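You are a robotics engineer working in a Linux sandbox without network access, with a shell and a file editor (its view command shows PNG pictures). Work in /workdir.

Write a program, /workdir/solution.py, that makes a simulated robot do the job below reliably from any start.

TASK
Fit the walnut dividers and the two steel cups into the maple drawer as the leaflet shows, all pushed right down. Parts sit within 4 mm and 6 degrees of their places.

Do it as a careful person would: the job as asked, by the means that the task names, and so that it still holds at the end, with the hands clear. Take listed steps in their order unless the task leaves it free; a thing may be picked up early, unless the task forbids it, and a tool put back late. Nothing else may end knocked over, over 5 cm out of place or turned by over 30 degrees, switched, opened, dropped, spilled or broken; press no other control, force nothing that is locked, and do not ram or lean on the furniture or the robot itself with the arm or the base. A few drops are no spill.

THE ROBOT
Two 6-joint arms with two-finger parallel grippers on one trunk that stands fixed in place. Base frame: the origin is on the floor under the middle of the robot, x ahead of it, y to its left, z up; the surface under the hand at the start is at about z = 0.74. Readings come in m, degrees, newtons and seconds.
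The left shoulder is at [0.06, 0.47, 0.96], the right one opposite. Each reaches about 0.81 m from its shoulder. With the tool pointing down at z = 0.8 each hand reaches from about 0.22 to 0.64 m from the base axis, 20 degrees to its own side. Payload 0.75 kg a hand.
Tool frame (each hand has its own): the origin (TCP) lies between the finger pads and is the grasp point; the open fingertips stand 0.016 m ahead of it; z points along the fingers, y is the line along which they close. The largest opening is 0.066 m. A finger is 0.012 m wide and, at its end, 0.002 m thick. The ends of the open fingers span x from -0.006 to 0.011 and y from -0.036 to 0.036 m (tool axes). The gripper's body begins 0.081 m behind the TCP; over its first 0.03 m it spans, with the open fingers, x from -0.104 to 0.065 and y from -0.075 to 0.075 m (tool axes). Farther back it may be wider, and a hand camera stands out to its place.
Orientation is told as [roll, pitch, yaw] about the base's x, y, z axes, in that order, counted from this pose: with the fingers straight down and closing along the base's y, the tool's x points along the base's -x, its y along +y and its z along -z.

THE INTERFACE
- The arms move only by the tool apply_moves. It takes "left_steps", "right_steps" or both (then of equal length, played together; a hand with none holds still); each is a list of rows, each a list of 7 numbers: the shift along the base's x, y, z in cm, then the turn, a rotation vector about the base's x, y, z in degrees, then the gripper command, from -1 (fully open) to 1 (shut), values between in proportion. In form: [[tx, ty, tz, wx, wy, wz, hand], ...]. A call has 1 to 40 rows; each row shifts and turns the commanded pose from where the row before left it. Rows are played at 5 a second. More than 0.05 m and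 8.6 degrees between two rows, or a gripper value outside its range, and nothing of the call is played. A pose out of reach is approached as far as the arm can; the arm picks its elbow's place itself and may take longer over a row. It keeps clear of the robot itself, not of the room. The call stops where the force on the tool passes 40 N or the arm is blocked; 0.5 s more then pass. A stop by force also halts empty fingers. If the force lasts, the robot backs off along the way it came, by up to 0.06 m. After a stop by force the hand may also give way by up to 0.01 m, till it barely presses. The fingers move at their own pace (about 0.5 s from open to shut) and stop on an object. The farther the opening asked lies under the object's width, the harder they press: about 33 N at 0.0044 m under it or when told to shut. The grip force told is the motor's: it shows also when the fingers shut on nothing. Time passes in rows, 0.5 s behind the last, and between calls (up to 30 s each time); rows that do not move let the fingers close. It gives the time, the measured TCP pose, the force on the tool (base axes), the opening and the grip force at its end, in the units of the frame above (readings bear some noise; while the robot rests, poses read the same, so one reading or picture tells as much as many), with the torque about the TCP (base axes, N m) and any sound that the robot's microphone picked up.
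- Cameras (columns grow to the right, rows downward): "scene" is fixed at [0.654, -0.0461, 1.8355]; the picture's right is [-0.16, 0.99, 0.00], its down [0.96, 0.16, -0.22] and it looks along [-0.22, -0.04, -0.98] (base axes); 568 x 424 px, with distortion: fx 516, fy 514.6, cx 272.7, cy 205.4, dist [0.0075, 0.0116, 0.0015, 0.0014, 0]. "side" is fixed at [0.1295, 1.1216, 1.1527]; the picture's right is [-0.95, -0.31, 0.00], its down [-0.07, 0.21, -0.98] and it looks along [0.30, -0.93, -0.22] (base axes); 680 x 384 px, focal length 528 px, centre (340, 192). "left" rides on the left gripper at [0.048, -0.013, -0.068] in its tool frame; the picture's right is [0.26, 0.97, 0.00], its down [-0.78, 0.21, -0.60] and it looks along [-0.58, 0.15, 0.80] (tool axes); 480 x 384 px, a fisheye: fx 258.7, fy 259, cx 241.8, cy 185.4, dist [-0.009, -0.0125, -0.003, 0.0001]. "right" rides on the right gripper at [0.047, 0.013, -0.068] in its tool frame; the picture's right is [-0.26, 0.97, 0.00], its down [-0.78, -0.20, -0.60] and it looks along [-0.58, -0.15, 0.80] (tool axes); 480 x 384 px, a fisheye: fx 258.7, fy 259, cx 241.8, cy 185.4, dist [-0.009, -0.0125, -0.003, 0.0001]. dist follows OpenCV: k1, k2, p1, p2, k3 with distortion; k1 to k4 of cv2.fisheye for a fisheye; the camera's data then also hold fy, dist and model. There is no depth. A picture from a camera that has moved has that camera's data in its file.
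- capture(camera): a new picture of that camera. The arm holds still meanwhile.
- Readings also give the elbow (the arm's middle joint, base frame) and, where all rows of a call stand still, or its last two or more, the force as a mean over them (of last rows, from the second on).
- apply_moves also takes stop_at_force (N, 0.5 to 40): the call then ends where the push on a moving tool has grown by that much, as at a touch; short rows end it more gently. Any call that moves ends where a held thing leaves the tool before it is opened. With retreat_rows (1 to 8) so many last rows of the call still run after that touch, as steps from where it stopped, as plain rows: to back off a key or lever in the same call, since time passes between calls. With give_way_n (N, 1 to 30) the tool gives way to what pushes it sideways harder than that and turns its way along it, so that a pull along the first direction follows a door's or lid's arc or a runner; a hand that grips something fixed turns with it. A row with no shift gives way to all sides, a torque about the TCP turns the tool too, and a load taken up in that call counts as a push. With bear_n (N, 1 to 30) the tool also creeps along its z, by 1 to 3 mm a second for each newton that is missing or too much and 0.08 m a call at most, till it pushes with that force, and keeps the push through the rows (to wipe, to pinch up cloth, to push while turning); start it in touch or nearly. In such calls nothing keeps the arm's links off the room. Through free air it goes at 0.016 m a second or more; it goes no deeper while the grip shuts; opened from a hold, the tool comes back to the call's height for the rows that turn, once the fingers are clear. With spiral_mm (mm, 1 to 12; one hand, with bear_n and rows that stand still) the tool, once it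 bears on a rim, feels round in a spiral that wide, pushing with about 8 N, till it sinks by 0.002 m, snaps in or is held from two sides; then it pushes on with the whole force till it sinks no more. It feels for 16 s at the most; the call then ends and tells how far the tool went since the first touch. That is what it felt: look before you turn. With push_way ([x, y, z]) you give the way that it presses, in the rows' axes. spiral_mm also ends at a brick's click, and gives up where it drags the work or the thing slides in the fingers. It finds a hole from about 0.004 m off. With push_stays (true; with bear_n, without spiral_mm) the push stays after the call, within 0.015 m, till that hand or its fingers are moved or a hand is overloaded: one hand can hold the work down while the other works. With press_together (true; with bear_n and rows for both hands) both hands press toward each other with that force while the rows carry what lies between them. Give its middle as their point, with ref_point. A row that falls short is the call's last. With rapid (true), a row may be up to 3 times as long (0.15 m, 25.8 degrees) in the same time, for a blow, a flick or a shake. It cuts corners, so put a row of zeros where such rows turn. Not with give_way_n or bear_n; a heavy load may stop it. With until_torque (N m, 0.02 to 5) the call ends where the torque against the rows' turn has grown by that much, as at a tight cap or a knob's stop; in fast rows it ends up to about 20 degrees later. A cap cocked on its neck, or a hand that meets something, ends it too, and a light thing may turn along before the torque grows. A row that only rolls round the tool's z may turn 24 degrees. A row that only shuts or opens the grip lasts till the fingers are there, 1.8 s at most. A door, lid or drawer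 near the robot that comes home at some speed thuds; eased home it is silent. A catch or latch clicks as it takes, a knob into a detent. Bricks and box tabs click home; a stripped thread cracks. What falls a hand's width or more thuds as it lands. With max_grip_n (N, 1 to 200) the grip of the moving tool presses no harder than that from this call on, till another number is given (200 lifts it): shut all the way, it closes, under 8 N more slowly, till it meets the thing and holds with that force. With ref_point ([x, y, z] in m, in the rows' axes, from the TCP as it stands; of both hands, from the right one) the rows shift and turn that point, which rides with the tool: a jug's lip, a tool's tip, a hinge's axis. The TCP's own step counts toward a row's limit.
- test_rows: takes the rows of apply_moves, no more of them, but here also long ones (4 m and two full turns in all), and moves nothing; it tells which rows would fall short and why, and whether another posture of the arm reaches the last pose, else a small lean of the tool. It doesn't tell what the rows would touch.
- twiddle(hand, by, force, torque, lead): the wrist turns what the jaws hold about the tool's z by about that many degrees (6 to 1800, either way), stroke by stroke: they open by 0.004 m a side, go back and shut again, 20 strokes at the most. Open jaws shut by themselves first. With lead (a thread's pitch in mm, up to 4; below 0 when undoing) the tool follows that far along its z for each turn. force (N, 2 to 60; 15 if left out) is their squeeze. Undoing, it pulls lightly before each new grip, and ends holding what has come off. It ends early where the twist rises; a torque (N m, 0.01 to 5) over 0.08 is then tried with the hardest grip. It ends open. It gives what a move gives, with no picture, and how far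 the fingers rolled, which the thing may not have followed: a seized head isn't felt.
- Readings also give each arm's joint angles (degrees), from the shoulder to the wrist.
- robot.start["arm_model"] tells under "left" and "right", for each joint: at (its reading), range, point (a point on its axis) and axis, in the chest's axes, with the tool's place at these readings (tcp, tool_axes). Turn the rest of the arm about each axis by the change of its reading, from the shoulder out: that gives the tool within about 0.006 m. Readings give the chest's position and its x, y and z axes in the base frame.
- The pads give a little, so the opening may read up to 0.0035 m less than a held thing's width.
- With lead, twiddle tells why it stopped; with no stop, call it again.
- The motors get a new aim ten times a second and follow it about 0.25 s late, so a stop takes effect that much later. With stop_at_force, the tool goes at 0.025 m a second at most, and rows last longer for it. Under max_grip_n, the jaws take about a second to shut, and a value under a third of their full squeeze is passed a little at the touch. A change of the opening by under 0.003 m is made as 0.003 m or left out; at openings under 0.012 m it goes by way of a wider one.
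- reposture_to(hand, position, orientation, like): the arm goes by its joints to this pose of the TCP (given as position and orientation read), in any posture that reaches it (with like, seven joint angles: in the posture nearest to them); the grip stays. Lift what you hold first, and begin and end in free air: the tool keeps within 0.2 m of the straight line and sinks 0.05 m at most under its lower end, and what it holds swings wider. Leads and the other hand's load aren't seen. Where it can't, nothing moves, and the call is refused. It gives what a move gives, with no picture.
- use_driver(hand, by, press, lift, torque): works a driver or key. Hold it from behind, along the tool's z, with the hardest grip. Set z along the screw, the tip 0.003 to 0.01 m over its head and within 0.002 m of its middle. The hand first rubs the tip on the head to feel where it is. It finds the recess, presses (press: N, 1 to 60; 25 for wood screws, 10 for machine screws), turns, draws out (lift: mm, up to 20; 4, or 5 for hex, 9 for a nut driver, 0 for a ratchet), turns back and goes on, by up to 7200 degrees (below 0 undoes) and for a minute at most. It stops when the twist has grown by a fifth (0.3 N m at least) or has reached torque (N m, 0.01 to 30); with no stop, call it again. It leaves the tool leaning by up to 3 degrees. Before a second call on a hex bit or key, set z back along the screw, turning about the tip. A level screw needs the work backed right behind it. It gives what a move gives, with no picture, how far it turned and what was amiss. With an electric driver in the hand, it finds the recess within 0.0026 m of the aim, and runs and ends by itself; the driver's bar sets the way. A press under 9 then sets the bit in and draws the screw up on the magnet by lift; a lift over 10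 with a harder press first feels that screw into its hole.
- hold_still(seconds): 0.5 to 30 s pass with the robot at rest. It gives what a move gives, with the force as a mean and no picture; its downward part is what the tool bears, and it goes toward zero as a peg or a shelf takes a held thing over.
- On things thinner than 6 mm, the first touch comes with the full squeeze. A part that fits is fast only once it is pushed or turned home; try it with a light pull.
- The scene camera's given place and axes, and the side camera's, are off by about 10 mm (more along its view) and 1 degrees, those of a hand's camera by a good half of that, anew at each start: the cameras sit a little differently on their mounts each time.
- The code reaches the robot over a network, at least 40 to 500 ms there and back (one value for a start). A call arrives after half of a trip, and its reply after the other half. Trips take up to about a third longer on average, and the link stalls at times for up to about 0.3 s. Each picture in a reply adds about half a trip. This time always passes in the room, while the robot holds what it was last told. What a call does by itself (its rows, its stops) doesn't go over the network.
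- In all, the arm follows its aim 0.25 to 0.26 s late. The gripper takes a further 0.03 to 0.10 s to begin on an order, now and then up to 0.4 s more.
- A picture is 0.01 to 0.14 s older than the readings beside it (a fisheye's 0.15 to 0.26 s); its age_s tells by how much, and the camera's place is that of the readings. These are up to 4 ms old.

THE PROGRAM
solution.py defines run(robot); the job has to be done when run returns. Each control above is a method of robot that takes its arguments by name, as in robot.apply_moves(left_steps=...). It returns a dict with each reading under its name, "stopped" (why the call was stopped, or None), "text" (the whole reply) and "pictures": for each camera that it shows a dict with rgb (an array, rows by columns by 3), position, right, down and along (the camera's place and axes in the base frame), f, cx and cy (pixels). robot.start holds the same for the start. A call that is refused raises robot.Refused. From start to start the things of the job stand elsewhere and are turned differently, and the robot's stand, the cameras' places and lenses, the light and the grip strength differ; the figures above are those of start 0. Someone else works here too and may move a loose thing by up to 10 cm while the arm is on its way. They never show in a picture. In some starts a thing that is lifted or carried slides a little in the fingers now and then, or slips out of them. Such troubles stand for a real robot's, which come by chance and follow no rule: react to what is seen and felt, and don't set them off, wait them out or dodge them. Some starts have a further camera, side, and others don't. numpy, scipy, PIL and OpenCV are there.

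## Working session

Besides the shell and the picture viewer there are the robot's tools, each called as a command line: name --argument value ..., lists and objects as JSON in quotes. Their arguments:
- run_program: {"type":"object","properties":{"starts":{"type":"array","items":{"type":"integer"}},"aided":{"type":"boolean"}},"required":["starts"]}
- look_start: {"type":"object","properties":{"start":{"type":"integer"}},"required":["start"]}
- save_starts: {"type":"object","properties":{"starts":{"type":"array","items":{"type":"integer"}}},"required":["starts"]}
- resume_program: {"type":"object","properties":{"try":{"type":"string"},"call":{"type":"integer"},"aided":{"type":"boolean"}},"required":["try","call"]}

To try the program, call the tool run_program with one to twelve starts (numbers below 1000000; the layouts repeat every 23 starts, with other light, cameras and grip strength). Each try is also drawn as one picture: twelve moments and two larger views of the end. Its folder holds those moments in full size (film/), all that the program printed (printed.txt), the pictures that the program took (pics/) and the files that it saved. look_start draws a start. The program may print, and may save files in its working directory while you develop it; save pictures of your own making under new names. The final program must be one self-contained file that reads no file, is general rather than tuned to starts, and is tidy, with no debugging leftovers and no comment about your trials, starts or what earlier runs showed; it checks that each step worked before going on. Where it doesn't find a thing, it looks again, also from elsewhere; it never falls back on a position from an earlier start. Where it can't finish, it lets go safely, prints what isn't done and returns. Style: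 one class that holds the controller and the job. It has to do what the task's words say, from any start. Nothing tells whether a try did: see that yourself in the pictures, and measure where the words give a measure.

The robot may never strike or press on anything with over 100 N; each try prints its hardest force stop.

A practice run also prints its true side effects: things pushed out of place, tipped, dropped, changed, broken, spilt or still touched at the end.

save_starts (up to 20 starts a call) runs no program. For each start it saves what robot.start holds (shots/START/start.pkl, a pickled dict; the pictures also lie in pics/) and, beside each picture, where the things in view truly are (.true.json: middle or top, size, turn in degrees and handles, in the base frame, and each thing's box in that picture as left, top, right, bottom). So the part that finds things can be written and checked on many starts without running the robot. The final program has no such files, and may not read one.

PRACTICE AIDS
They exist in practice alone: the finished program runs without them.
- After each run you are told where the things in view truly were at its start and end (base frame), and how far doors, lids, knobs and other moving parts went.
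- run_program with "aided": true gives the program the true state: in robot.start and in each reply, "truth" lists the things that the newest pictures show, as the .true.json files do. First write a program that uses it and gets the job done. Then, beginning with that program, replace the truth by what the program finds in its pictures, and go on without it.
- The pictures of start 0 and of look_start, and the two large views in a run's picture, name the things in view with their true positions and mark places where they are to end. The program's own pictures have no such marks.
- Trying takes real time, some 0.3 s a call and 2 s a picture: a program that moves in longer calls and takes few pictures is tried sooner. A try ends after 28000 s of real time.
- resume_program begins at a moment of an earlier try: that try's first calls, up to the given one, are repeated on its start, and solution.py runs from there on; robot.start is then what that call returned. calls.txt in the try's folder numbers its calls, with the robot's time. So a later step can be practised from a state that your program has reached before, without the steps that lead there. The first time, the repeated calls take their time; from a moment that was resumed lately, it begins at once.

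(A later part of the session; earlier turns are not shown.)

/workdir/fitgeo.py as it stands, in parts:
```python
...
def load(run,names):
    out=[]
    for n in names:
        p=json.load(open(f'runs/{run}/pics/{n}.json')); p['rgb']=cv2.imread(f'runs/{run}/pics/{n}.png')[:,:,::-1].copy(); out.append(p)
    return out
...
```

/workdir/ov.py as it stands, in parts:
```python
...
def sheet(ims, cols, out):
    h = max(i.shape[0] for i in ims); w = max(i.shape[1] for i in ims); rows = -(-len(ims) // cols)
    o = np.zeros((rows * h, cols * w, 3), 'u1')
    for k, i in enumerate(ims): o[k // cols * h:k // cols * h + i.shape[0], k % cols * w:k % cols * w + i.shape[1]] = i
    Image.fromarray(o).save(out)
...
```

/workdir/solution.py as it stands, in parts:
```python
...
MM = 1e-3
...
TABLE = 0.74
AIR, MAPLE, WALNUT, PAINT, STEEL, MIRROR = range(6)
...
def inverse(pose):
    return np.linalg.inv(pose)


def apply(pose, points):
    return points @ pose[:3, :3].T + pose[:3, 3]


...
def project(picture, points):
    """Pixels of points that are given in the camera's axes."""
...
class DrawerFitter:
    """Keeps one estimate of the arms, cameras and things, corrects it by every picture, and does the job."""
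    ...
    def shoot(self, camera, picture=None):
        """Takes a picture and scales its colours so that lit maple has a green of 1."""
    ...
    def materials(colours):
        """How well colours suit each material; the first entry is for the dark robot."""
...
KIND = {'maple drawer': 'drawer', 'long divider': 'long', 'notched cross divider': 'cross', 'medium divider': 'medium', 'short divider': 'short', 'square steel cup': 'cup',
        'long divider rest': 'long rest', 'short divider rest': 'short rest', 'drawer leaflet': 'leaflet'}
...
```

```bash
cd /workdir && cat src/d_move.py src/e_plan.py
```

```text
    # Moving: paths are joint angles, and each joint's command leads by its friction.

    def send(self, arm, rows, **options):
        """Plays rows and takes in the readings; raises if the arm was stopped or lost what it held."""
        for first in range(0, len(rows), 40):
            reply = self.robot.apply_moves(**{arm.name + "_steps": [[*map(float, row), arm.grip] for row in rows[first:first + 40]]}, **options)
            for each in self.arms:
                angles = backward(each, self.reading(reply, each.name))
                travel = np.abs(angles - each.angles) @ [1, 1, 1, 0.3, 0.5, 0.15]
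                self.doubt[each.slot, each.slot] += np.eye(6) * (0.006 * travel) ** 2
                each.angles, each.gap, each.force = angles, reply[each.name + "_finger_gap"], np.array(reply[each.name + "_wrist_force"])
            self.refresh()
            if reply["stopped"]:
                arm.aim, arm.slack = arm.angles + arm.bias, np.zeros(6)
                raise RuntimeError(f"the {arm.name} arm was stopped: {reply['stopped']}")

    def play(self, arm, path, pressing=False):
        rows, start, anchor = [], arm.angles, arm.angles
        slack = np.clip(arm.slack, -FRICTION, FRICTION)
        for angles in path - arm.errors:
            moved = np.abs(angles - anchor) > 0.06 * DEG
            slack, anchor = np.where(moved, np.sign(angles - anchor) * FRICTION, slack), np.where(moved, angles, anchor)
            aim = angles + arm.bias + slack
            twist = twist_between(forward(arm, arm.aim)[0], forward(arm, aim)[0]) / np.repeat([0.01, DEG], 3)
            pieces = int(max(np.linalg.norm(twist[:3]) / 4.8, np.linalg.norm(twist[3:]) / 8.4)) + 1
            rows += [twist / pieces] * pieces
            arm.aim = aim
        self.send(arm, rows + [np.zeros(6)])
        lag = arm.aim - arm.angles
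        if not pressing:
            far = np.abs(arm.angles - start) > 1.5 * FRICTION
            arm.bias = lag - np.where(far, slack, np.clip(lag - arm.bias, -FRICTION, FRICTION))
        arm.slack = lag - arm.bias

    def open_to(self, arm, gap):
        grip = float(np.clip(1 - 2 * gap / FULL_GAP, -1, 1))
        if grip != arm.grip:
            arm.grip = grip
            self.send(arm, [np.zeros(6)] * 2)

    def slide(self, arm, goal, step=20 * MM, pressing=False):
        """Takes the tool to goal along a straight line."""
        twist = twist_between(arm.pose, goal)
        count = int(max(np.linalg.norm(twist[:3]) / step, np.linalg.norm(twist[3:]) / (5 * DEG))) + 1
        path = backward(arm, np.array([motion(twist * (i + 1) / count, arm.pose[:3, 3]) @ arm.pose for i in range(count)]))
        if ((path < JOINT_RANGE[0] - 7 * DEG) | (path > JOINT_RANGE[1] + 5 * DEG)).any():
            raise RuntimeError(f"the {arm.name} arm does not reach")
        self.play(arm, path, pressing)

    def clearance(self, shape, poses, ignore=()):
        """The gap, up to 6 cm, between shape at each of poses and the things that are not in a hand."""
        gaps = np.full(len(poses), 60 * MM)
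        for thing in self.nodes:
            if thing.shape and thing.kind != "hand" and thing not in ignore and thing.parent not in self.arms:
                hulls = [Record(boxes=np.array([[s.boxes[:, 0].min(0), s.boxes[:, 1].max(0)]])) for s in (shape, thing.shape)]
                near = distance(hulls[0], poses, hulls[1], thing.pose) < gaps
                if near.any():
                    gaps[near] = np.minimum(gaps[near], distance(shape, poses[near], thing.shape, thing.pose))
        return gaps

    def other(self, arm):
        return self.arms[arm is self.arms[0]]

    def apart(self, arm, path, drop=0.0):
        """The gap between the two arms at each posture of path, with the other one so much lower."""
        other = self.other(arm)
        beside = self.pieces(other, [other.angles + other.errors])
        return np.min([distance(*own, shape, shift(z=-drop) @ poses[0])
                       for own, (shape, poses) in product(self.pieces(arm, path), beside)], 0)

    def pieces(self, arm, path):
        """The shapes of the hand, the forearm and the load, with their poses along path."""
        tools, _, forearms = map(np.array, zip(*[forward(arm, angles) for angles in path]))
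        load = [(arm.held.shape, tools @ arm.held.local)] if arm.held else []
        return [(arm.shape, tools), (self.shapes["forearm"], forearms), *load]

    def room(self, arm, path):
        """The gap that an arm leaves to everything else at each posture of path."""
        return np.min([self.clearance(*piece) for piece in self.pieces(arm, path)] + [self.apart(arm, path)], 0)

    def travel(self, arm, goal):
        """Takes the tool to goal by the first of some joint paths that keeps clear of everything."""
        start, end = arm.angles + arm.errors, backward(arm, goal)
        other = self.other(arm)
        if not other.held and min(self.apart(arm, [end]), self.apart(arm, [end], -0.1), self.apart(arm, [(start + end) / 2])) < 40 * MM:
            self.park(other)
        needed = min(25 * MM, 0.75 * self.room(arm, [start, end]).min())
        up, back = np.array([0, -12, 0, 0, 12, 0]) * DEG, np.array([0, -28, 35, 0, -7, 0]) * DEG
        random = np.random.default_rng(0)
        routes = [[], *[[start + a, end + b] for a, b in product((0 * up, up, back, up + back), repeat=2)]]
        routes += [[(start + end) / 2 + back + random.normal(size=6) * [0.2, 0.2, 0.3, 0.4, 0.3, 1.0]] for _ in range(80)]
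        paths = []
        for route in routes:
            stops, path = [start, *[np.clip(stop, *JOINT_RANGE) for stop in route], end], []
            for a, b in zip(stops, stops[1:]):
                path += list(np.linspace(a, b, int(np.linalg.norm((b - a) * [2.2, 2.2, 1.8, 1, 1.2, 1]) / (6.5 * DEG)) + 2)[1:])
            paths.append(np.array(path))
        for path in sorted(paths, key=len):
            if self.room(arm, path).min() >= needed:
                return self.play(arm, path)
        raise RuntimeError(f"the {arm.name} arm finds no free way")

    def park(self, arm):
        goal = shift(*arm.shoulder) @ shift(0.17, 0.1 * arm.side, 0.12) @ turn(y=np.pi)
        if np.linalg.norm(goal[:3, 3] - arm.pose[:3, 3]) > 50 * MM:
            self.travel(arm, goal)


    def watch(self, arm, target, facing, drop=0.0):
        """Takes an arm's camera to where it sees target along facing or against it, clear of the other arm's way down."""
        eye = shift(*arm.camera.local[:3, 3]) @ turn(y=-20 * DEG)
        options = np.array(list(product(np.arange(0, 360, 15), (25, 38, 50), (0, 30, 150, 180, 210, 330), (0.2, 0.25, 0.31))))
        angles = np.c_[options[:, 0], 90 + options[:, 1], options[:, 2]]
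        sights = np.tile(np.eye(4), (len(options), 1, 1))
        sights[:, :3, :3] = Rotation.from_euler("ZYZ", angles, degrees=True).as_matrix()
        sights[:, :3, 3] = target - options[:, 3:] * sights[:, :3, 2]
        tools = np.concatenate([sights @ inverse(eye), arm.pose[None]])
        sights, postures = tools @ eye, backward(arm, tools)
        lines = target - sights[:, :3, 3]
        ranges = np.linalg.norm(lines, axis=1)
        costs = (strain(arm, tools) + 4 * (1 - np.abs(lines @ facing) / ranges) + 8 * np.abs(ranges - 0.2) + 2 * np.abs(sights[:, 2, 1])
                 + 20 * (1 - (lines * sights[:, :3, 2]).sum(1) / ranges) + 0.15 * np.linalg.norm(postures - arm.angles, axis=1))
        costs[-1] -= 0.6
        for index in np.argsort(costs)[:min(150, np.isfinite(costs).sum())]:
            posture = postures[index:index + 1]
            if min(self.room(arm, posture), self.apart(arm, posture, drop), self.apart(arm, posture, drop / 2)) > 35 * MM:
                if index < len(options):
                    self.open_to(arm, FULL_GAP)
                    self.travel(arm, tools[index])
                return
        self.park(arm)
    # Planning: which hand takes a part where, and whether it has to be handed over.

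    def grips(self, kind):
        """Tool poses in a part's axes that pinch solid wood or steel near its top, and their costs."""
        length, width, height = np.array(PART_SIZES[kind]) * MM
        spacing = 10 * MM if length > 0.1 else 5 * MM
        steps = int((length / 2 - 10 * MM) / spacing + 1e-6)
        options = np.array(list(product(range(0, 360, 90 if kind == "cup" else 180), np.arange(-60, 61, 7.5),
                                        np.arange(-steps, steps + 1) * spacing)))
        depth = (3 if kind == "cup" else 10) * MM
        poses = np.array([turn(z=yaw * DEG) @ shift(along, 0, height / 2 - depth) @ turn(y=np.pi + lean * DEG)
                          for yaw, lean, along in options])
        pads = np.array([(x, width / 2 / MM - 0.5, z, 1 / MM) for x, z in ((-7, 6), (0, 6), (7, 6), (0, 15))]) * MM
        points, boxes = (poses @ pads.T).transpose(0, 2, 1)[:, :, None, :3], self.shapes[kind].boxes
        sound = ((points >= boxes[:, 0]) & (points <= boxes[:, 1])).all(3).any(2).all(1)
        sound &= distance(hand_shape(width, fingers=False), poses, self.shapes[kind], np.eye(4)) > 6 * MM
        costs = (options[:, 1] / 35) ** 2 + (WEIGHTS[kind] * options[:, 2] / 0.03) ** 2 + (options[:, 2] / length) ** 2
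        return poses[sound], costs[sound]

    def grip_costs(self, arm, part, tools, gap, rise):
        """What it costs an arm to stand at each of the tool poses and above it; infinite where it cannot."""
        costs = np.maximum(strain(arm, tools), strain(arm, shift(z=rise) @ tools))
        free = np.isfinite(costs)
        room = self.clearance(hand_shape(gap), tools[free], [part])
        costs[free] += np.where(room > 2 * MM, ramp(room, 9 * MM, 2 * MM), np.inf)
        return costs

    @staticmethod
    def gaps(kind):
        """The openings to approach a part with and to let it go with."""
        width = PART_SIZES[kind][1] * MM
        return min(width + 28 * MM, FULL_GAP), width + 7 * MM

    def place_options(self, arm, part, place, grips):
        """For each grip: the cost of fitting the part with it, the part's pose in the drawer and its height on release."""
        costs, choices = np.full(len(grips), np.inf), [None] * len(grips)
        turns = {"cross": (0,), "cup": (0, 90, 180, 270)}.get(part.kind, (0, 180))
        for yaw, lift in product(turns, np.array([0, 5, 10, 14, 18, 24]) * MM):
            local, better = place.local @ turn(z=yaw * DEG), np.flatnonzero(costs > 120 * lift)
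            tools = shift(z=lift) @ self.drawer.pose @ local @ grips[better]
            found = self.grip_costs(arm, part, tools, self.gaps(part.kind)[1], place.mouth + 45 * MM - lift) + 120 * lift
            for index in better[found < costs[better]]:
                choices[index] = Record(local=local, lift=lift)
            costs[better] = np.minimum(costs[better], found)
        return costs, choices

    def meeting(self, part, giver, first, taker, second):
        """The best pose over the table at which two hands can hold a part by these grips, or None."""
        middle, downward = (first[:3, 3] + second[:3, 3]) / 2, first[:3, 2] + second[:3, 2]
        level = frame(Rotation.align_vectors([[0, 0, -1]], [downward])[0].as_matrix()) @ shift(*-middle)
        poses = np.array([shift(x, y, TABLE + z) @ turn(y=-tip * DEG) @ turn(z=yaw * DEG) @ level for x, y, z, tip, yaw in
                          product((0.36, 0.42), (-0.06, 0, 0.06), (0.17, 0.22), (0, 25), range(0, 360, 20))])
        costs = 10 * (poses[:, 2, 3] - TABLE) + sum(
            np.maximum(strain(arm, poses @ grip), strain(arm, poses @ grip @ shift(z=-60 * MM)))
            for arm, grip in ((giver, first), (taker, second)))
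        for index in np.argsort(costs)[:min(40, np.isfinite(costs).sum())]:
            pose = poses[index:index + 1]
            pieces = [(part.shape, pose), (hand_shape(FULL_GAP), pose @ first), (hand_shape(FULL_GAP), pose @ second)]
            if min(self.clearance(*piece, [part])[0] for piece in pieces) > 35 * MM:
                return pose[0]
        return None

    def plan(self, parts, places):
        """The cheapest way to bring one of parts to one of places, or None."""
        grips, base = self.grips(parts[0].kind)
        wide, narrow = self.gaps(parts[0].kind)
        picks = [(part, arm, base + self.grip_costs(arm, part, part.pose @ grips, wide, 60 * MM))
                 for part, arm in product(parts, self.arms)]
        puts = [(place, arm, *self.place_options(arm, parts[0], place, grips)) for place, arm in product(places, self.arms)]
        best = Record(cost=np.inf)
        for (part, giver, pick), (place, taker, put, choices) in sorted(product(picks, puts), key=lambda pair: pair[0][1] is not pair[1][1]):
            if giver is taker:
                index = np.argmin(pick + put)
                if pick[index] + put[index] < best.cost:
                    best = Record(cost=pick[index] + put[index], part=part, place=place, giver=giver, taker=giver,
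                                  first=grips[index], **vars(choices[index]))
                continue
            for index in np.argsort(pick):
                totals = 2.5 + 0.5 * pick[index] + base + put
                hopeful = np.flatnonzero(totals < best.cost)
                if not len(hopeful):
                    break
                apart = distance(hand_shape(wide), grips[hopeful], hand_shape(narrow), grips[index])
                totals = totals[hopeful] + np.where(apart > 4 * MM, ramp(apart, 12 * MM, 4 * MM), np.inf)
                if totals.min() < best.cost:
                    second = hopeful[totals.argmin()]
                    meeting = self.meeting(part, giver, grips[index], taker, grips[second])
                    if meeting is not None:
                        best = Record(cost=totals.min(), part=part, place=place, giver=giver, taker=taker, first=grips[index],
                                      second=grips[second], meeting=meeting, **vars(choices[second]))
        return best if np.isfinite(best.cost) else None
```

```bash
cd /workdir && cat src/f_job.py src/z_dev.py; cat t_mock.py; cat ov.py; cat build.sh
```

```text
    # The job.

    def look(self, arm, slip=1.0):
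        """Fits the drawer and the part in an arm's hand to the pictures of both hands; tells whether the part was seen."""
        self.unsettle(self.drawer, (0.2, 0.2, 0), (0, 0, 0.05))
        if arm.held:
            across = np.abs(arm.held.local[1, :3])
            self.unsettle(arm.held, 0.1 + slip * (1 - across), 0.1 + 1.5 * slip * across)
        seen = False
        for camera in (self.other(arm).camera, arm.camera):
            shot = self.shoot(camera)
            self.fit(shot, self.family(self.drawer))
            seen |= bool(arm.held) and self.fit(shot, [arm.held]) is not None
        return seen

    def take(self, arm, part, grip, away):
        """Comes at a part from the direction away, closes on it by the given grip and checks the hold."""
        self.open_to(arm, self.gaps(part.kind)[0])
        self.travel(arm, shift(*away * 65 * MM) @ part.pose @ grip)
        for height in (28 * MM, 0, 0):
            group = part.parent if part.parent and part.parent.kind in RESTS else part
            if self.fit(self.shoot(arm.camera), self.family(group)) is None:
                raise RuntimeError(f"the {part.kind} is not where it was")
            goal = shift(*away * height) @ part.pose @ grip
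            if np.linalg.norm(twist_between(arm.pose, goal)[:3]) > 2 * MM:
                self.slide(arm, goal)
        self.open_to(arm, 0)
        if abs(arm.gap - PART_SIZES[part.kind][1] * MM + 1.5 * MM) > 3 * MM:
            raise RuntimeError(f"the {arm.name} hand missed the {part.kind}")
        error = twist_between(inverse(grip), inverse(arm.pose) @ part.pose) * [1, 0, 1, 0, 1, 0]
        local = motion(error, inverse(grip)[:3, 3]) @ inverse(grip)
        across = np.abs(grip[:3, 1])
        self.settle(part, arm, local, 1.2 - 0.9 * across, 0.4 + 1.1 * across)
        arm.held = part

    def hand_over(self, plan):
        giver, taker, part = plan.giver, plan.taker, plan.part
        self.travel(giver, plan.meeting @ inverse(part.local))
        self.unsettle(part, (2, 0, 2), (0, 2, 0))
        self.take(taker, part, plan.second, -(part.pose @ plan.second)[:3, 2])
        giver.held = None
        self.open_to(giver, self.gaps(part.kind)[1] + 6 * MM)
        self.slide(giver, giver.pose @ shift(z=-70 * MM))
        self.park(giver)

    def offsets(self, part, local):
        """Where the part's two lower ends are from their seats: along, across and up."""
        length, _, height = np.array(PART_SIZES[part.kind]) * MM
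        ends = np.array([[-length / 2, 0, -height / 2], [length / 2, 0, -height / 2]])
        return apply(inverse(self.drawer.pose @ local) @ part.pose, ends) - ends

    def wiggle(self, arm, part, plan, height, size):
        """Presses the part lightly on what stops it, and circles until it may drop in."""
        length, _, tall = np.array(PART_SIZES[part.kind]) * MM
        foot = self.drawer.pose @ plan.local @ shift(z=height - tall / 2)
        time = np.arange(1, 25)
        size = size * np.minimum(1, np.minimum(time, 24 - time) / 4)
        poses = [foot @ shift(s * np.sin(t * 0.9), s * np.cos(t * 1.3)) @ turn(z=s / max(length, 0.12) * np.sin(t * 0.55))
                 @ shift(z=tall / 2) @ inverse(part.local) for s, t in zip(size, time)]
        self.play(arm, backward(arm, np.array(poses)), pressing=True)

    def insert(self, plan):
        arm, part, place = plan.taker, plan.part, plan.place

        def tool(height):
            return self.drawer.pose @ plan.local @ shift(z=height) @ inverse(part.local)

        self.travel(arm, tool(place.mouth + 40 * MM))
        mouth = self.drawer.pose @ plan.local @ shift(z=place.mouth)
        self.watch(self.other(arm), mouth[:3, 3], mouth[:3, 1], place.mouth + 45 * MM)
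        self.look(arm, 3)
        for _ in range(4):
            for height in (14 * MM, 4 * MM):
                self.slide(arm, tool(place.mouth + height), 10 * MM)
                self.look(arm)
                self.report(plan, "hover")
            stalls = 0
            while stalls < 4:
                before = self.offsets(part, plan.local)[:, 2]
                if before.mean() < plan.lift + 1.5 * MM:
                    break
                if stalls:
                    self.wiggle(arm, part, plan, before.max() - 6 * MM, (1 + 0.6 * stalls) * MM)
                else:
                    gate = max(gate for gate in (*place.gates, -1) if gate < before.max() + 3 * MM)
                    self.slide(arm, tool(max(before.mean() - 20 * MM, gate - 6 * MM, plan.lift - 4 * MM)), 5 * MM, pressing=True)
                self.look(arm)
                self.report(plan, f"sink {stalls}")
                after = self.offsets(part, plan.local)[:, 2].max()
                caught = any(-3 * MM < after - gate < 2 * MM for gate in place.gates)
                stalls = stalls + 1 if caught or before.max() - after < 3 * MM else 0
            else:
                self.slide(arm, tool(place.mouth + 20 * MM), 10 * MM)
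                self.look(arm, 2)
                continue
            self.open_to(arm, self.gaps(part.kind)[1])
            arm.held, place.part, place.local = None, part, plan.local
            self.settle(part, self.drawer, plan.local, (0.6, 0.4, 2), (0.5, 0.7, 0.2))
            self.slide(arm, shift(z=75 * MM) @ arm.pose)
            self.look(arm)
            self.report(plan, "seated")
            return
        raise RuntimeError(f"the {part.kind} does not go in")

    def report(self, plan, words):
        pass

    def fit_next(self, kind):
        plan = self.plan([part for part in self.parts if part.kind == kind and part.parent is not self.drawer],
                         [place for place in self.places if place.kind == kind and not place.part])
        self.report(plan, "plan")
        self.take(plan.giver, plan.part, plan.first, np.array([0, 0, 1.0]))
        self.slide(plan.giver, shift(z=70 * MM) @ plan.giver.pose)
        if plan.taker is not plan.giver:
            self.hand_over(plan)
        self.insert(plan)

    def run(self):
        self.survey()
        for place in self.places:
            self.fit_next(place.kind)
        for arm in self.arms:
            self.park(arm)

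import pickle, time, traceback
np.set_printoptions(precision=1, suppress=True, linewidth=220)
KIND = {'maple drawer': 'drawer', 'long divider': 'long', 'notched cross divider': 'cross', 'medium divider': 'medium', 'short divider': 'short', 'square steel cup': 'cup',
        'long divider rest': 'long rest', 'short divider rest': 'short rest', 'drawer leaflet': 'leaflet'}
class Spy:
    def __init__(s, robot): s.robot, s.start, s.calls, s.truth, s.time, s.pics = robot, robot.start, 0, robot.start.get('truth'), 0, 0
    def __getattr__(s, name):
        def call(**k):
            r = getattr(s.robot, name)(**k); s.calls += 1; s.time = r.get('time', s.time); s.pics += name == 'capture'
            if r.get('truth'): s.truth = r['truth']
            if r.get('stopped'): print('   STOPPED', s.calls, r['stopped'])
            if 'sound' in r.get('text', ''): print('   SOUND', s.calls, [l for l in r['text'].split('\n') if 'sound' in l])
            return r
        return call
class Dev(DrawerFitter):
    def __init__(s, robot):
        s.snaps, s.moves = [], []
        super().__init__(Spy(robot))
    def truth_survey(s):
        th = s.robot.truth; th = th['things'] if isinstance(th, dict) else th
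        P = {}
        for t in th: P.setdefault(KIND.get(t['name']), []).append(shift(*t['centre'][:2], TABLE) @ turn(z=t['yaw'] * DEG))
        s.drawer = s.add('drawer', None, P['drawer'][0] @ shift(.018), (3, 3, .3), (.1, .1, 1))
        s.add('leaflet', None, P['leaflet'][0] @ turn(z=np.pi / 2) if 'leaflet' in P else shift(s.drawer.pose[0, 3] + .26, 0, TABLE), 0, 0)
        for kind, (_, slots) in RESTS.items():
            pose = P[kind][0] @ turn(z=np.pi / 2) if kind in P else P['long'][0] @ shift(y=-.0797)
            rest = s.add(kind, None, pose, (3, 3, .3), (.1, .1, 1))
            s.parts += [s.add(k, rest, shift(x * MM, y * MM, 31 * MM), (1, .4, .2), (.5, .1, .2)) for k, x, y in slots]
        s.parts += [s.add('cup', None, p @ shift(z=36 * MM), (3, 3, .3), (.1, .1, 2)) for p in P['cup']]
        for arm in s.arms:
            shot = s.shoot(arm.camera, s.robot.start['pictures'][arm.name]); s.calibrate(arm.camera, [shot])
            for g in [s.drawer] + [n for n in s.nodes if n.kind in RESTS]: s.fit(shot, s.family(g))
    def fit(s, shot, bodies, *a, **k):
        s.snaps.append(pickle.dumps(dict(nodes=[{**vars(n), 'shape': None, 'parent': n.parent and n.parent.slot.start // 6, 'held': None, 'camera': None} for n in s.nodes], doubt=s.doubt.astype('f4'),
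                       pic=s.robot.pics, cam=shot.camera.slot.start // 6, bodies=[b.slot.start // 6 for b in bodies], call=s.robot.calls)))
        before = inverse(shot.camera.pose) @ bodies[0].pose; before = shot.camera.pose @ before; cam = shot.camera.pose
        r = super().fit(shot, bodies, *a, **k)
        tw = twist_between(before, cam @ inverse(shot.camera.pose) @ bodies[0].pose) / np.repeat([MM, DEG], 3)
        if VERBOSE or r is None: print('    fit#%d %s %s' % (len(s.snaps) - 1, shot.camera.name, bodies[0].kind), s.last_note, 'REFUSED' if r is None else tw)
        return r
    def note(s, shot, bodies, st):
        s.last_note = 'none' if st['hit'] is None else '%d/%d' % (st['hit'].sum(), (st['hit'] | ~st['hidden']).sum()); s.state = st
    def play(s, arm, path, pressing=False):
        a0, b0, s0 = arm.angles, arm.bias, arm.slack
        super().play(arm, path, pressing)
        s.moves.append(dict(arm=arm.name, start=a0, path=path - arm.errors, end=arm.angles, bias=b0, slack=s0, aim=arm.aim, pressing=pressing, force=arm.force, call=s.robot.calls, held=arm.held and arm.held.kind))
    def report(s, plan, words):
        head = '[%d %.0fs]' % (s.robot.calls, s.robot.time)
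        if words == 'plan':
            d = lambda g: 's=%.0f lean=%.0f cam=%+d' % (g[0, 3] / MM + g[1, 3] / MM, np.degrees(np.arcsin(g[0, 2] + g[1, 2])), np.sign(g[0, 0] + g[1, 0]))
            print(head, 'PLAN', plan and (plan.part.kind, 'cost %.1f' % plan.cost, plan.giver.name, d(plan.first), plan.taker.name if plan.taker is not plan.giver else '', d(plan.second) if plan.taker is not plan.giver else '', 'lift %.0f' % (plan.lift / MM), plan.local[:2, 3] / MM))
            return
        o = s.offsets(plan.part, plan.local) / MM; arm = plan.taker
        tilt = twist_between(inverse(getattr(plan, 'second', plan.first)), plan.part.local) / np.repeat([MM, DEG], 3) if arm.held else ''
        print(head, '%-7s' % words, o[0], o[1], 'F', arm.force, 'inhand', tilt)
VERBOSE = True
def run(robot):
    job = Dev(robot); t0 = time.time()
    if robot.start.get('truth'): job.survey = job.truth_survey
    try: job.run()
    except Exception: traceback.print_exc(file=__import__('sys').stdout)
    print('real', round(time.time() - t0), 'cpu', round(time.process_time()), 'pics', job.robot.pics)
    pickle.dump((job.snaps, job.moves), open('snaps.pkl', 'wb'))
import sys, json, pickle, time, traceback; from solution import *
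import solution; solution.VERBOSE = False
class Mock:
    def __init__(s, st):
        s.start = st; s.pose = {n: DrawerFitter.reading(st, n) for n in ('left', 'right')}; s.gap = dict(left=.066, right=.066); s.t = 0; s.width = 0
    def apply_moves(s, **k):
        for n in s.pose:
            for r in k.get(n + '_steps', []):
                assert np.linalg.norm(r[:3]) <= 5 and np.linalg.norm(r[3:6]) <= 8.6, r
                s.pose[n] = motion(np.r_[np.array(r[:3]) / 100, np.radians(r[3:6])], s.pose[n][:3, 3]) @ s.pose[n]; s.t += .2
                s.gap[n] = max((1 - r[6]) / 2 * .066, s.width)
        s.t += 1; o = dict(stopped=None, time=s.t, text='')
        for n in s.pose:
            o[n + '_position'] = s.pose[n][:3, 3]; o[n + '_orientation'] = Rotation.from_matrix(s.pose[n][:3, :3] @ np.diag([-1., 1, -1])).as_euler('xyz', degrees=True)
            o[n + '_finger_gap'] = s.gap[n]; o[n + '_wrist_force'] = [0, 0, 0]; o[n + '_gripper_force'] = 30
        return o
class M(Dev):
    blind = False
    def shoot(s, camera, picture=None):
        if s.blind: s.robot.pics += 1; return None
        return super().shoot(camera, picture)
    def fit(s, shot, bodies, *a, **k):
        return np.ones(len(bodies)) if s.blind else super().fit(shot, bodies, *a, **k)
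    def take(s, arm, part, *a):
        s.robot.robot.width = PART_SIZES[part.kind][1] * MM - MM; return super().take(arm, part, *a)
    def report(s, plan, words):
        if words == 'plan' and (V or plan is None): super().report(plan, words)
        if words == 'plan' and plan: s.log.append('%s:%s%s%.1f/%.0f' % (plan.part.kind[:2], plan.giver.name[0], plan.taker.name[0], plan.cost, plan.lift / MM))
    def watch(s, arm, target, facing, *a):
        super().watch(arm, target, facing, *a); l = target - arm.camera.pose[:3, 3]; d = np.linalg.norm(l)
        s.log[-1] += '(%.0f,%.0f)' % (d * 100, np.degrees(np.arccos(abs(l @ facing) / d)))
def mk(s):
    st = pickle.load(open(f'shots/{s}/start.pkl', 'rb')); st['truth'] = json.load(open(f'shots/{s}/pics/000_scene.true.json'))
    return M(Mock(st))
V = '-v' in sys.argv
if __name__ == '__main__':
    solution.FRICTION[:] = 1e-6
    for s in [int(a) for a in sys.argv[1:] if a != '-v'] or range(23):
        j = mk(s); j.log = []; t0 = time.time()
        import io, contextlib
        with contextlib.redirect_stdout(io.StringIO()): j.truth_survey()
        j.blind = True; j.survey = lambda: 0
        try: j.run()
        except Exception as e: j.log.append('FAIL ' + repr(e) + ' ' + '>'.join(f.name for f in traceback.extract_tb(e.__traceback__)[2:]))
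        print(s, 'sim %.0f pics %d cpu %.0f' % (j.robot.time, j.robot.pics, time.time() - t0), ' '.join(j.log), flush=True)
"""ov.py RUN fit# fit# ... [-s scale] [-c cols] [-r] : overlays of the estimate after each fit (state before next fit if same picture, else refit)"""
import sys, pickle, json, glob, os, importlib.util
import numpy as np, cv2
from PIL import Image
import solution as S
from solution import *
def load_pic(run, n):
    fs = sorted(f for f in glob.glob(f'{run}/pics/*.png') if not os.path.basename(f).startswith('000'))
    return fs[n - 1]
def pic(f):
    d = json.load(open(f[:-4] + '.json')); d['rgb'] = np.array(Image.open(f).convert('RGB')); return d
def restore(run, snaps, i):
    sn = pickle.loads(snaps[i])
    j = S.DrawerFitter.__new__(S.Dev); j.shapes = make_shapes(); j.snaps = []; j.moves = []
    j.nodes = [Record(**n) for n in sn['nodes']]; j.doubt = sn['doubt'].astype(float); j.doubt = (j.doubt + j.doubt.T) / 2
    w, V = np.linalg.eigh(j.doubt); j.doubt = (V * np.maximum(w, 1e-14)) @ V.T
    for n in j.nodes:
        n.parent = None if n.parent is None else j.nodes[n.parent]; n.shape = j.shapes.get(n.kind)
    j.arms = [n for n in j.nodes if n.kind == 'hand']
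    for a in j.arms:
        a.camera = [n for n in j.nodes if n.parent is a and n.kind == 'camera'][0]
        a.held = ([n for n in j.nodes if n.parent is a and n.kind != 'camera'] + [None])[0]
    j.drawer = ([n for n in j.nodes if n.kind == 'drawer'] + [None])[0]; j.parts = [n for n in j.nodes if n.kind in PART_SIZES]
    j.robot = Record(pics=0, calls=0); j.refresh()
    cam = j.nodes[sn['cam']]
    f = load_pic(run, sn['pic']) if sn['pic'] else f'{run}/pics/000_{cam.name}.png'
    return j, j.shoot(cam, pic(f)), [j.nodes[b] for b in sn['bodies']], f
def draw(j, shot, bodies, scale=2, lines=True, gamma=0.7):
    im = cv2.resize((255 * (shot.picture['rgb'] / 255.) ** gamma).astype('u1'), None, fx=scale, fy=scale, interpolation=cv2.INTER_CUBIC)
    if lines:
        e = j.outline(shot, bodies, 5)
        if len(e.pixels):
            _, st, ex, hid = j.candidates(shot, e, 3); ok = ((st > .25) & (abs(ex) < 1)).any(1)
            for p, o, h in zip(e.pixels, ok, hid):
                cv2.circle(im, tuple(np.round(((p + .5) * scale - .5) * 16).astype(int)), 14, (0, 255, 0) if o else (0, 120, 255) if h else (255, 0, 0), -1, cv2.LINE_AA, 4)
    return im[::-1, ::-1].copy() if shot.camera.parent else im
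def sheet(ims, cols, out):
    h = max(i.shape[0] for i in ims); w = max(i.shape[1] for i in ims); rows = -(-len(ims) // cols)
    o = np.zeros((rows * h, cols * w, 3), 'u1')
    for k, i in enumerate(ims): o[k // cols * h:k // cols * h + i.shape[0], k % cols * w:k % cols * w + i.shape[1]] = i
    Image.fromarray(o).save(out)
if __name__ == '__main__':
    import argparse
    ap = argparse.ArgumentParser(); ap.add_argument('run'); ap.add_argument('fits', nargs='+', type=int); ap.add_argument('-s', type=float, default=2); ap.add_argument('-c', type=int, default=2)
    ap.add_argument('-r', action='store_true'); ap.add_argument('-b', action='store_true'); ap.add_argument('-a', action='store_true'); a = ap.parse_args()
    run = glob.glob(f'runs/{a.run}*')[0]; snaps = pickle.load(open(run + '/snaps.pkl', 'rb'))[0]; ims = []
    for i in a.fits:
        j, shot, bodies, f = restore(run, snaps, i)
        if not a.b and not a.r: j.fit(shot, bodies, 0)
        im = draw(j, shot, [j.drawer] + j.parts if a.a else bodies, a.s, not a.r)
        cv2.putText(im, f'#{i} {os.path.basename(f)}', (5, 15), 0, .5, (255, 255, 0)); ims.append(im)
    sheet(ims, a.c, 'tmp/ov.png')
#!/bin/bash
cd /workdir && cat src/[a-y]_*.py src/z_dev.py > solution.py && python -c "import solution"
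```

```bash
cd /workdir; ls runs runs/* | head -80; cat shots/5/pics/*scene*.true.json 2>/dev/null | head -120; ls shots/5 shots/5/pics
```

```text
runs:
003_start8
004_start8
005_start8
006_start31
006_start8
007_start8
008_start8
009_start1
009_start5

runs/003_start8:
calls.txt
film
film.png
pics
printed.txt
solution.py

runs/004_start8:
calls.txt
film
film.png
log.pkl
pics
printed.txt
solution.py

runs/005_start8:
calls.txt
film
film.png
log.pkl
pics
printed.txt
solution.py

runs/006_start31:
calls.txt
film
film.png
log.pkl
out.pkl
pics
printed.txt
solution.py

runs/006_start8:
calls.txt
film
film.png
log.pkl
out.pkl
pics
printed.txt
solution.py

runs/007_start8:
calls.txt
film
film.png
out.pkl
pics
printed.txt
solution.py

runs/008_start8:
calls.txt
film
film.png
pics
printed.txt
snaps.pkl
solution.py

runs/009_start1:
calls.txt
film
film.png
pics
{"time_s": 0.0, "things": [{"name": "maple drawer", "centre": [0.389, 0.06, 0.79], "size": [0.364, 0.274, 0.1], "yaw": -92.0, "tilt": 0, "foot_top_z": [0.74, 0.84], "box": [199, 124, 396, 305]}, {"name": "long divider", "centre": [0.422, -0.181, 0.771], "size": [0.308, 0.012, 0.05], "yaw": 3.0, "tilt": 0, "foot_top_z": [0.746, 0.796], "box": [173, 226, 254, 345]}, {"name": "notched cross divider", "centre": [0.427, -0.287, 0.771], "size": [0.228, 0.007, 0.05], "yaw": 3.0, "tilt": 0, "foot_top_z": [0.746, 0.796], "box": [143, 268, 205, 358]}, {"name": "medium divider", "centre": [0.445, 0.292, 0.771], "size": [0.092, 0.007, 0.05], "yaw": 0.0, "tilt": 0, "foot_top_z": [0.746, 0.796], "box": [378, 166, 407, 204]}, {"name": "short divider", "centre": [0.32, 0.292, 0.771], "size": [0.061, 0.007, 0.05], "yaw": 0.0, "tilt": 0, "foot_top_z": [0.746, 0.796], "box": [353, 128, 373, 156]}, {"name": "square steel cup", "centre": [0.569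, 0.305, 0.776], "size": [0.054, 0.054, 0.072], "yaw": -27.0, "tilt": 0, "foot_top_z": [0.74, 0.812], "box": [410, 212, 446, 240]}, {"name": "long divider", "centre": [0.425, -0.234, 0.771], "size": [0.308, 0.012, 0.05], "yaw": 3.0, "tilt": 0, "foot_top_z": [0.746, 0.796], "box": [152, 239, 234, 359]}, {"name": "notched cross divider", "centre": [0.43, -0.34, 0.771], "size": [0.228, 0.007, 0.05], "yaw": 3.0, "tilt": 0, "foot_top_z": [0.746, 0.796], "box": [122, 282, 185, 373]}, {"name": "medium divider", "centre": [0.445, 0.347, 0.771], "size": [0.092, 0.007, 0.05], "yaw": 0.0, "tilt": 0, "foot_top_z": [0.746, 0.796], "box": [396, 155, 427, 192]}, {"name": "short divider", "centre": [0.32, 0.347, 0.771], "size": [0.061, 0.007, 0.05], "yaw": 0.0, "tilt": 0, "foot_top_z": [0.746, 0.796], "box": [371, 116, 393, 144]}, {"name": "square steel cup", "centre": [0.559, 0.398, 0.776], "size": [0.054, 0.054, 0.072], "yaw": -90.0, "tilt": 0, "foot_top_z": [0.74, 0.812], "box": [437, 185, 480, 220]}, {"name": "short divider rest", "centre": [0.39, 0.32, 0.749], "size": [0.091, 0.22, 0.019], "yaw": -90.0, "tilt": 0, "foot_top_z": [0.74, 0.759], "box": [345, 117, 427, 210]}, {"name": "long divider rest", "centre": [0.426, -0.261, 0.749], "size": [0.2, 0.21, 0.019], "yaw": -87.0, "tilt": 0, "foot_top_z": [0.74, 0.759], "box": [124, 243, 247, 369]}]}shots/5:
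pics
start.pkl

shots/5/pics:
000_left.json
000_left.png
000_left.true.json
000_right.json
000_right.png
000_right.true.json
000_scene.json
000_scene.png
000_scene.true.json
000_side.json
000_side.png
000_side.true.json
```

```bash
cd /workdir && cat mont.py; python mont.py tmp/m.png 3 1 0 shots/{0,2,3,6,10,11,17,21,22}/pics/000_scene.png
```

```text
import sys, cv2, numpy as np
# usage: mont.py out cols scale rot files...
out,cols,sc,rot=sys.argv[1],int(sys.argv[2]),float(sys.argv[3]),int(sys.argv[4])
ims=[]
for f in sys.argv[5:]:
    i=cv2.imread(f)
    if rot: i=i[::-1,::-1].copy()
    i=cv2.resize(i,None,fx=sc,fy=sc,interpolation=cv2.INTER_CUBIC if sc>1 else cv2.INTER_AREA)
    i=(255*(i/255.)**0.75).astype(np.uint8)
    cv2.putText(i,f.split('/')[-1][:-4],(4,14),0,0.5,(0,255,255),1)
    ims.append(i)
H=max(i.shape[0] for i in ims);W=max(i.shape[1] for i in ims)
ims=[cv2.copyMakeBorder(i,0,H-i.shape[0],0,W-i.shape[1],0) for i in ims]
while len(ims)%cols: ims.append(np.zeros_like(ims[0]))
cv2.imwrite(out,np.vstack([np.hstack(ims[k:k+cols]) for k in range(0,len(ims),cols)]))
```

View /workdir/tmp/m.png

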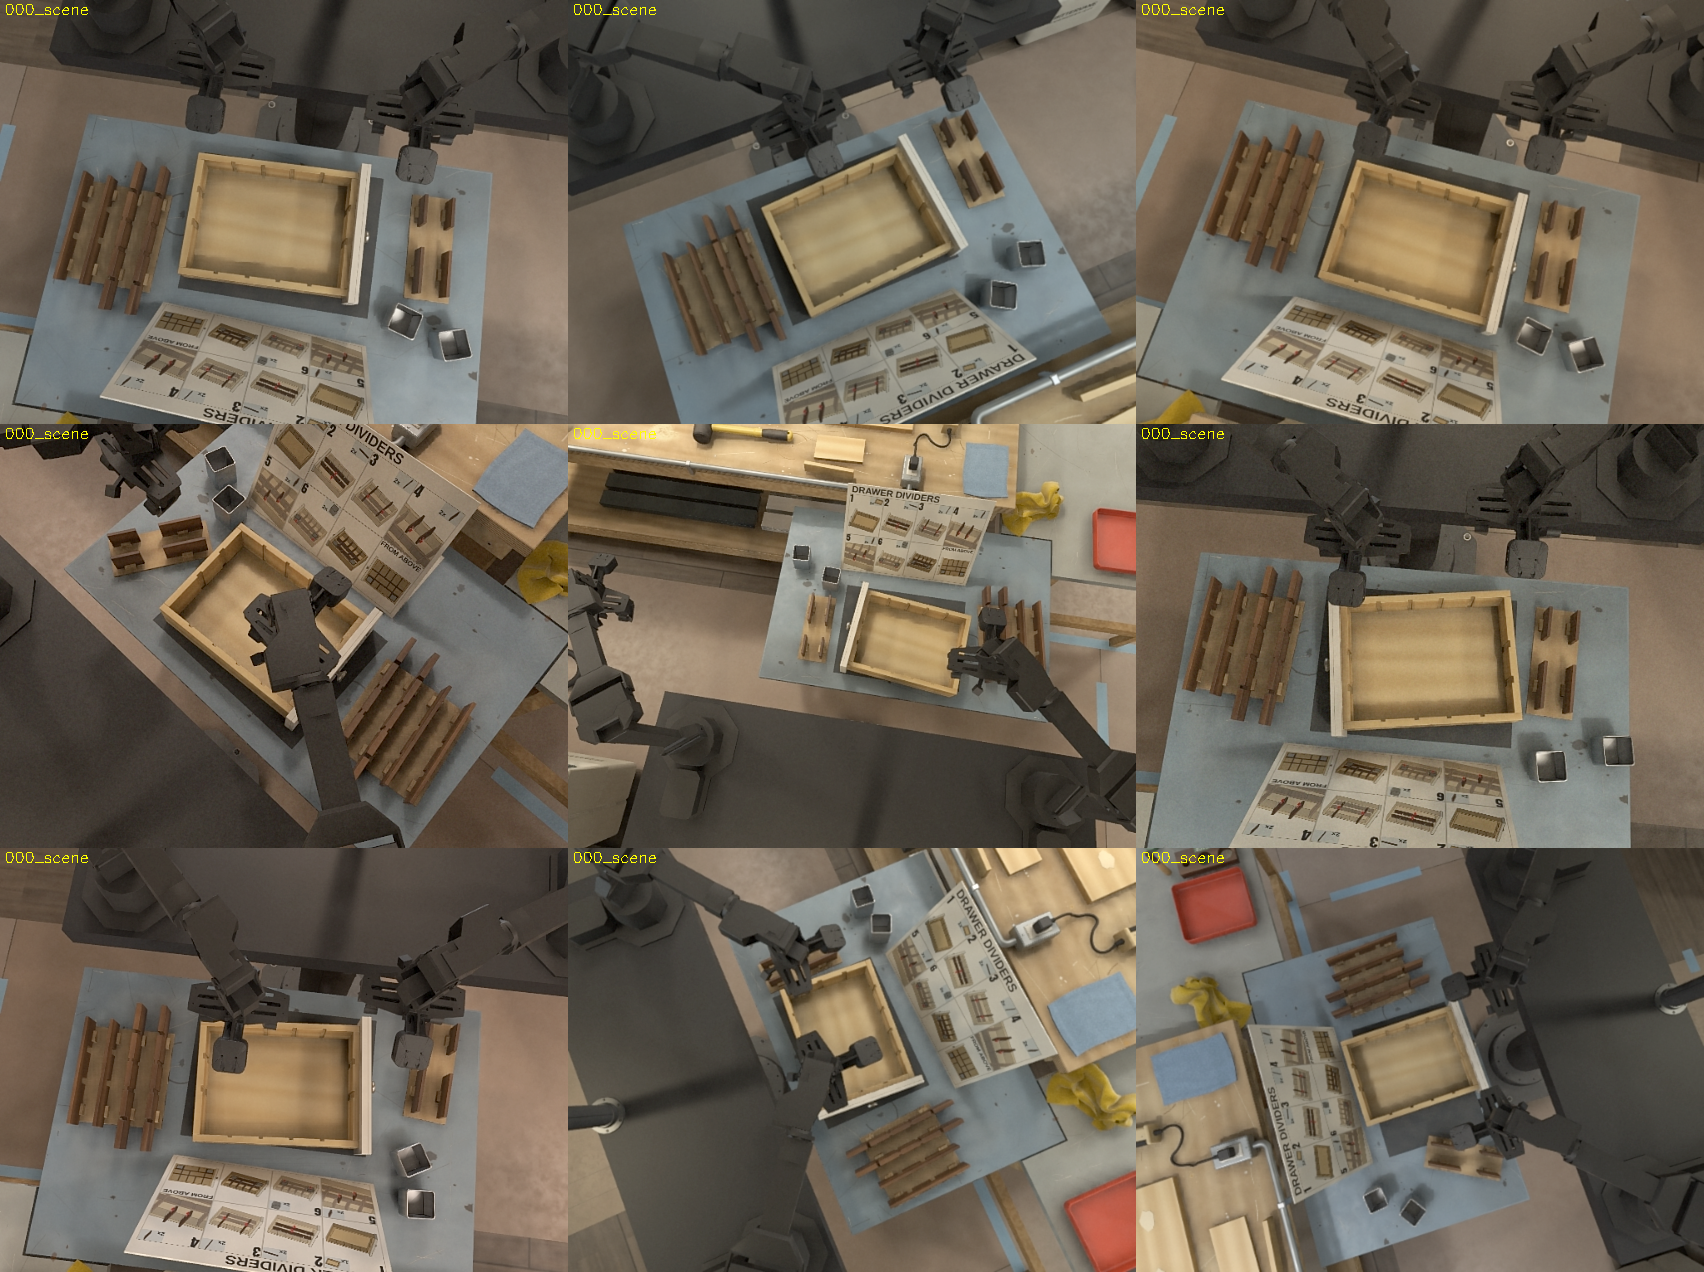

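```bash
cd /workdir && cat > tmp/q.py <<'E'
import pickle, json, numpy as np
from solution import *
for s in range(23):
    st = pickle.load(open(f'shots/{s}/start.pkl','rb')); th = json.load(open(f'shots/{s}/pics/000_scene.true.json'))['things']
    j = DrawerFitter(Record(start=st)); shot = j.shoot(j.scene, st['pictures']['scene'])
    cups = [t for t in th if 'cup' in t['name']]
    out = []
    for t in cups[:1]:
        for off, z, r in ((0, .072, .02), (0, 0, .07)):
            a = np.linspace(0, 6.28, 40); p = np.c_[t['centre'][0] + r*np.cos(a), t['centre'][1] + r*np.sin(a), np.full(40, .74+z)]
            px = project(shot.picture, apply(inverse(j.scene.pose), p)).round().astype(int).clip(0, [567,423]); c = np.log(np.median(shot.image[px[:,1], px[:,0]],0)+.025)
            out.append('%.2f %.2f L%.2f' % (c[0]-c[1], c[1]-c[2], c[1]))
    print(s, np.round(st['left_position'],2).tolist(), np.round(st['right_position'],2).tolist(), set(t['foot_top_z'][0] for t in th), len(th), out, sorted(set(t['name'] for t in th) - set(KIND)))
E
PYTHONPATH=. python tmp/q.py
```

```text
Traceback (most recent call last):
  File "/workdir/tmp/q.py", line 2, in <module>
    from solution import *
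  File "/workdir/solution.py", line 5, in <module>
    import cv2
ModuleNotFoundError: No module named 'cv2'
```

```bash
cd /workdir && echo $PYTHONPATH; PYTHONPATH=.:$PYTHONPATH python tmp/q.py
```

```text
0 [0.33, 0.12, 1.04] [0.31, -0.17, 1.06] {0.74, 0.746} 12 ['-0.01 0.05 L-0.87', '-0.07 0.02 L-0.14'] []
1 [0.35, 0.32, 1.01] [0.35, -0.01, 0.99] {0.74, 0.746} 14 ['0.02 0.10 L-1.02', '-0.08 0.01 L-0.14'] []
2 [0.33, 0.13, 1.02] [0.34, -0.11, 1.01] {0.74, 0.746} 13 ['-0.09 -0.03 L-0.08', '-0.01 0.02 L-0.23'] []
3 [0.33, 0.13, 1.04] [0.34, -0.1, 0.97] {0.74, 0.746} 13 ['-0.04 0.18 L-0.37', '-0.02 0.16 L-0.17'] []
4 [0.36, 0.21, 1.03] [0.35, -0.06, 1.0] {0.74, 0.746} 14 ['0.02 0.07 L-1.22', '-0.04 0.05 L-0.27'] []
5 [0.37, 0.31, 1.0] [0.28, -0.05, 1.06] {0.74, 0.746} 13 ['0.03 0.05 L-0.90', '-0.01 0.04 L-0.15'] []
6 [0.37, 0.26, 1.07] [0.35, -0.06, 0.98] {0.74, 0.746} 14 ['0.06 0.19 L-1.01', '0.12 0.24 L-0.52'] []
7 [0.36, 0.21, 1.02] [0.34, -0.1, 0.98] {0.74, 0.746} 14 ['0.01 0.10 L-0.84', '-0.07 0.04 L-0.13'] []
8 [0.35, 0.23, 1.07] [0.34, -0.11, 1.01] {0.74, 0.746} 14 ['0.01 0.04 L-1.07', '-0.08 -0.03 L-0.10'] []
9 [0.36, 0.22, 1.01] [0.34, -0.11, 0.98] {0.74, 0.746} 14 ['0.01 0.11 L-0.89', '-0.08 0.02 L-0.12'] []
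10 [0.34, 0.7, 1.0] [0.3, -0.18, 1.1] {0.74, 0.746} 11 ['0.02 0.08 L-1.24', '0.01 0.11 L-0.46'] []
11 [0.31, 0.17, 1.07] [0.35, -0.06, 1.01] {0.74, 0.746} 14 ['-0.06 -0.01 L-0.32', '-0.09 -0.04 L-0.13'] []
12 [0.36, 0.31, 1.06] [0.35, -0.04, 0.97] {0.74, 0.746} 13 ['0.00 0.05 L-1.09', '-0.08 0.01 L-0.03'] []
13 [0.36, 0.22, 1.03] [0.34, -0.09, 1.0] {0.74, 0.746} 13 ['-0.01 0.05 L-0.69', '0.05 0.15 L-0.60'] []
14 [0.31, 0.17, 1.06] [0.34, -0.08, 1.04] {0.74, 0.746} 14 ['0.03 0.04 L-0.87', '-0.10 -0.03 L-0.07'] []
15 [0.29, 0.2, 1.1] [0.35, -0.07, 1.03] {0.74, 0.746} 13 ['-0.05 -0.02 L-0.41', '0.06 0.02 L-0.41'] []
16 [0.39, 0.29, 1.0] [0.34, -0.09, 1.02] {0.74, 0.746} 13 ['-0.05 0.06 L-0.88', '-0.07 0.03 L-0.21'] []
17 [0.34, 0.07, 1.04] [0.37, -0.18, 1.01] {0.74, 0.746} 14 ['-0.05 0.01 L-0.46', '-0.10 -0.04 L-0.14'] []
18 [0.27, 0.1, 1.06] [0.38, -0.18, 1.0] {0.74, 0.746} 14 ['-0.08 -0.00 L0.02', '-0.08 -0.01 L-0.02'] []
19 [0.33, 0.13, 1.04] [0.26, -0.12, 1.07] {0.74, 0.746} 12 ['-0.09 0.03 L-0.79', '0.06 0.15 L-0.39'] []
20 [0.27, 0.11, 1.07] [0.34, -0.09, 0.97] {0.74, 0.746} 14 ['0.00 0.06 L-0.78', '-0.08 0.00 L-0.09'] []
21 [0.34, 0.1, 0.98] [0.32, -0.14, 1.0] {0.74, 0.746} 14 ['-0.04 0.03 L-0.42', '-0.05 0.06 L-0.31'] []
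22 [0.39, 0.15, 0.98] [0.33, -0.13, 1.05] {0.74, 0.746} 13 ['0.01 0.07 L-0.69', '-0.09 0.00 L-0.33'] []
```

```bash
cd /workdir && cat > tmp/q.py <<'E'
import pickle, json, numpy as np
from solution import *
from ov import sheet
ims=[]
CELL=3*MM
CHART = np.stack(np.meshgrid(np.arange(0.12, 0.96, CELL), np.arange(-0.69, 0.69, CELL), [TABLE], indexing="ij"), -1)[:, :, 0]
for s in (0,6,10,13,19,22):
    st = pickle.load(open(f'shots/{s}/start.pkl','rb')); th = json.load(open(f'shots/{s}/pics/000_scene.true.json'))['things']
    j = DrawerFitter(Record(start=st)); shot = j.shoot(j.scene, st['pictures']['scene'])
    px = project(shot.picture, apply(inverse(j.scene.pose), CHART+[0,0,.06])).astype('f4')
    c = cv2.remap(shot.image, px, None, cv2.INTER_LINEAR)
    m = j.materials(c); print(s, j.scene.gain)
    l = np.log(c+.025)
    ims += [np.clip(c*150,0,255).astype('u1')[::-1,::-1], (np.dstack([m[WALNUT], m[MAPLE], m[PAINT]])*255).astype('u1')[::-1,::-1], np.clip(np.dstack([l[...,0]-l[...,2]]*3)*300+128,0,255).astype('u1')[::-1,::-1]]
sheet(ims,3,'tmp/m.png')
E
python tmp/q.py
```

```text
0 [130.3 125.9 121.7]
6 [143.1 131.9 129. ]
10 [175.8 170.6 166. ]
13 [132.9 127.4 124. ]
19 [131.  126.9 123.7]
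22 [158.8 161.8 174. ]
```

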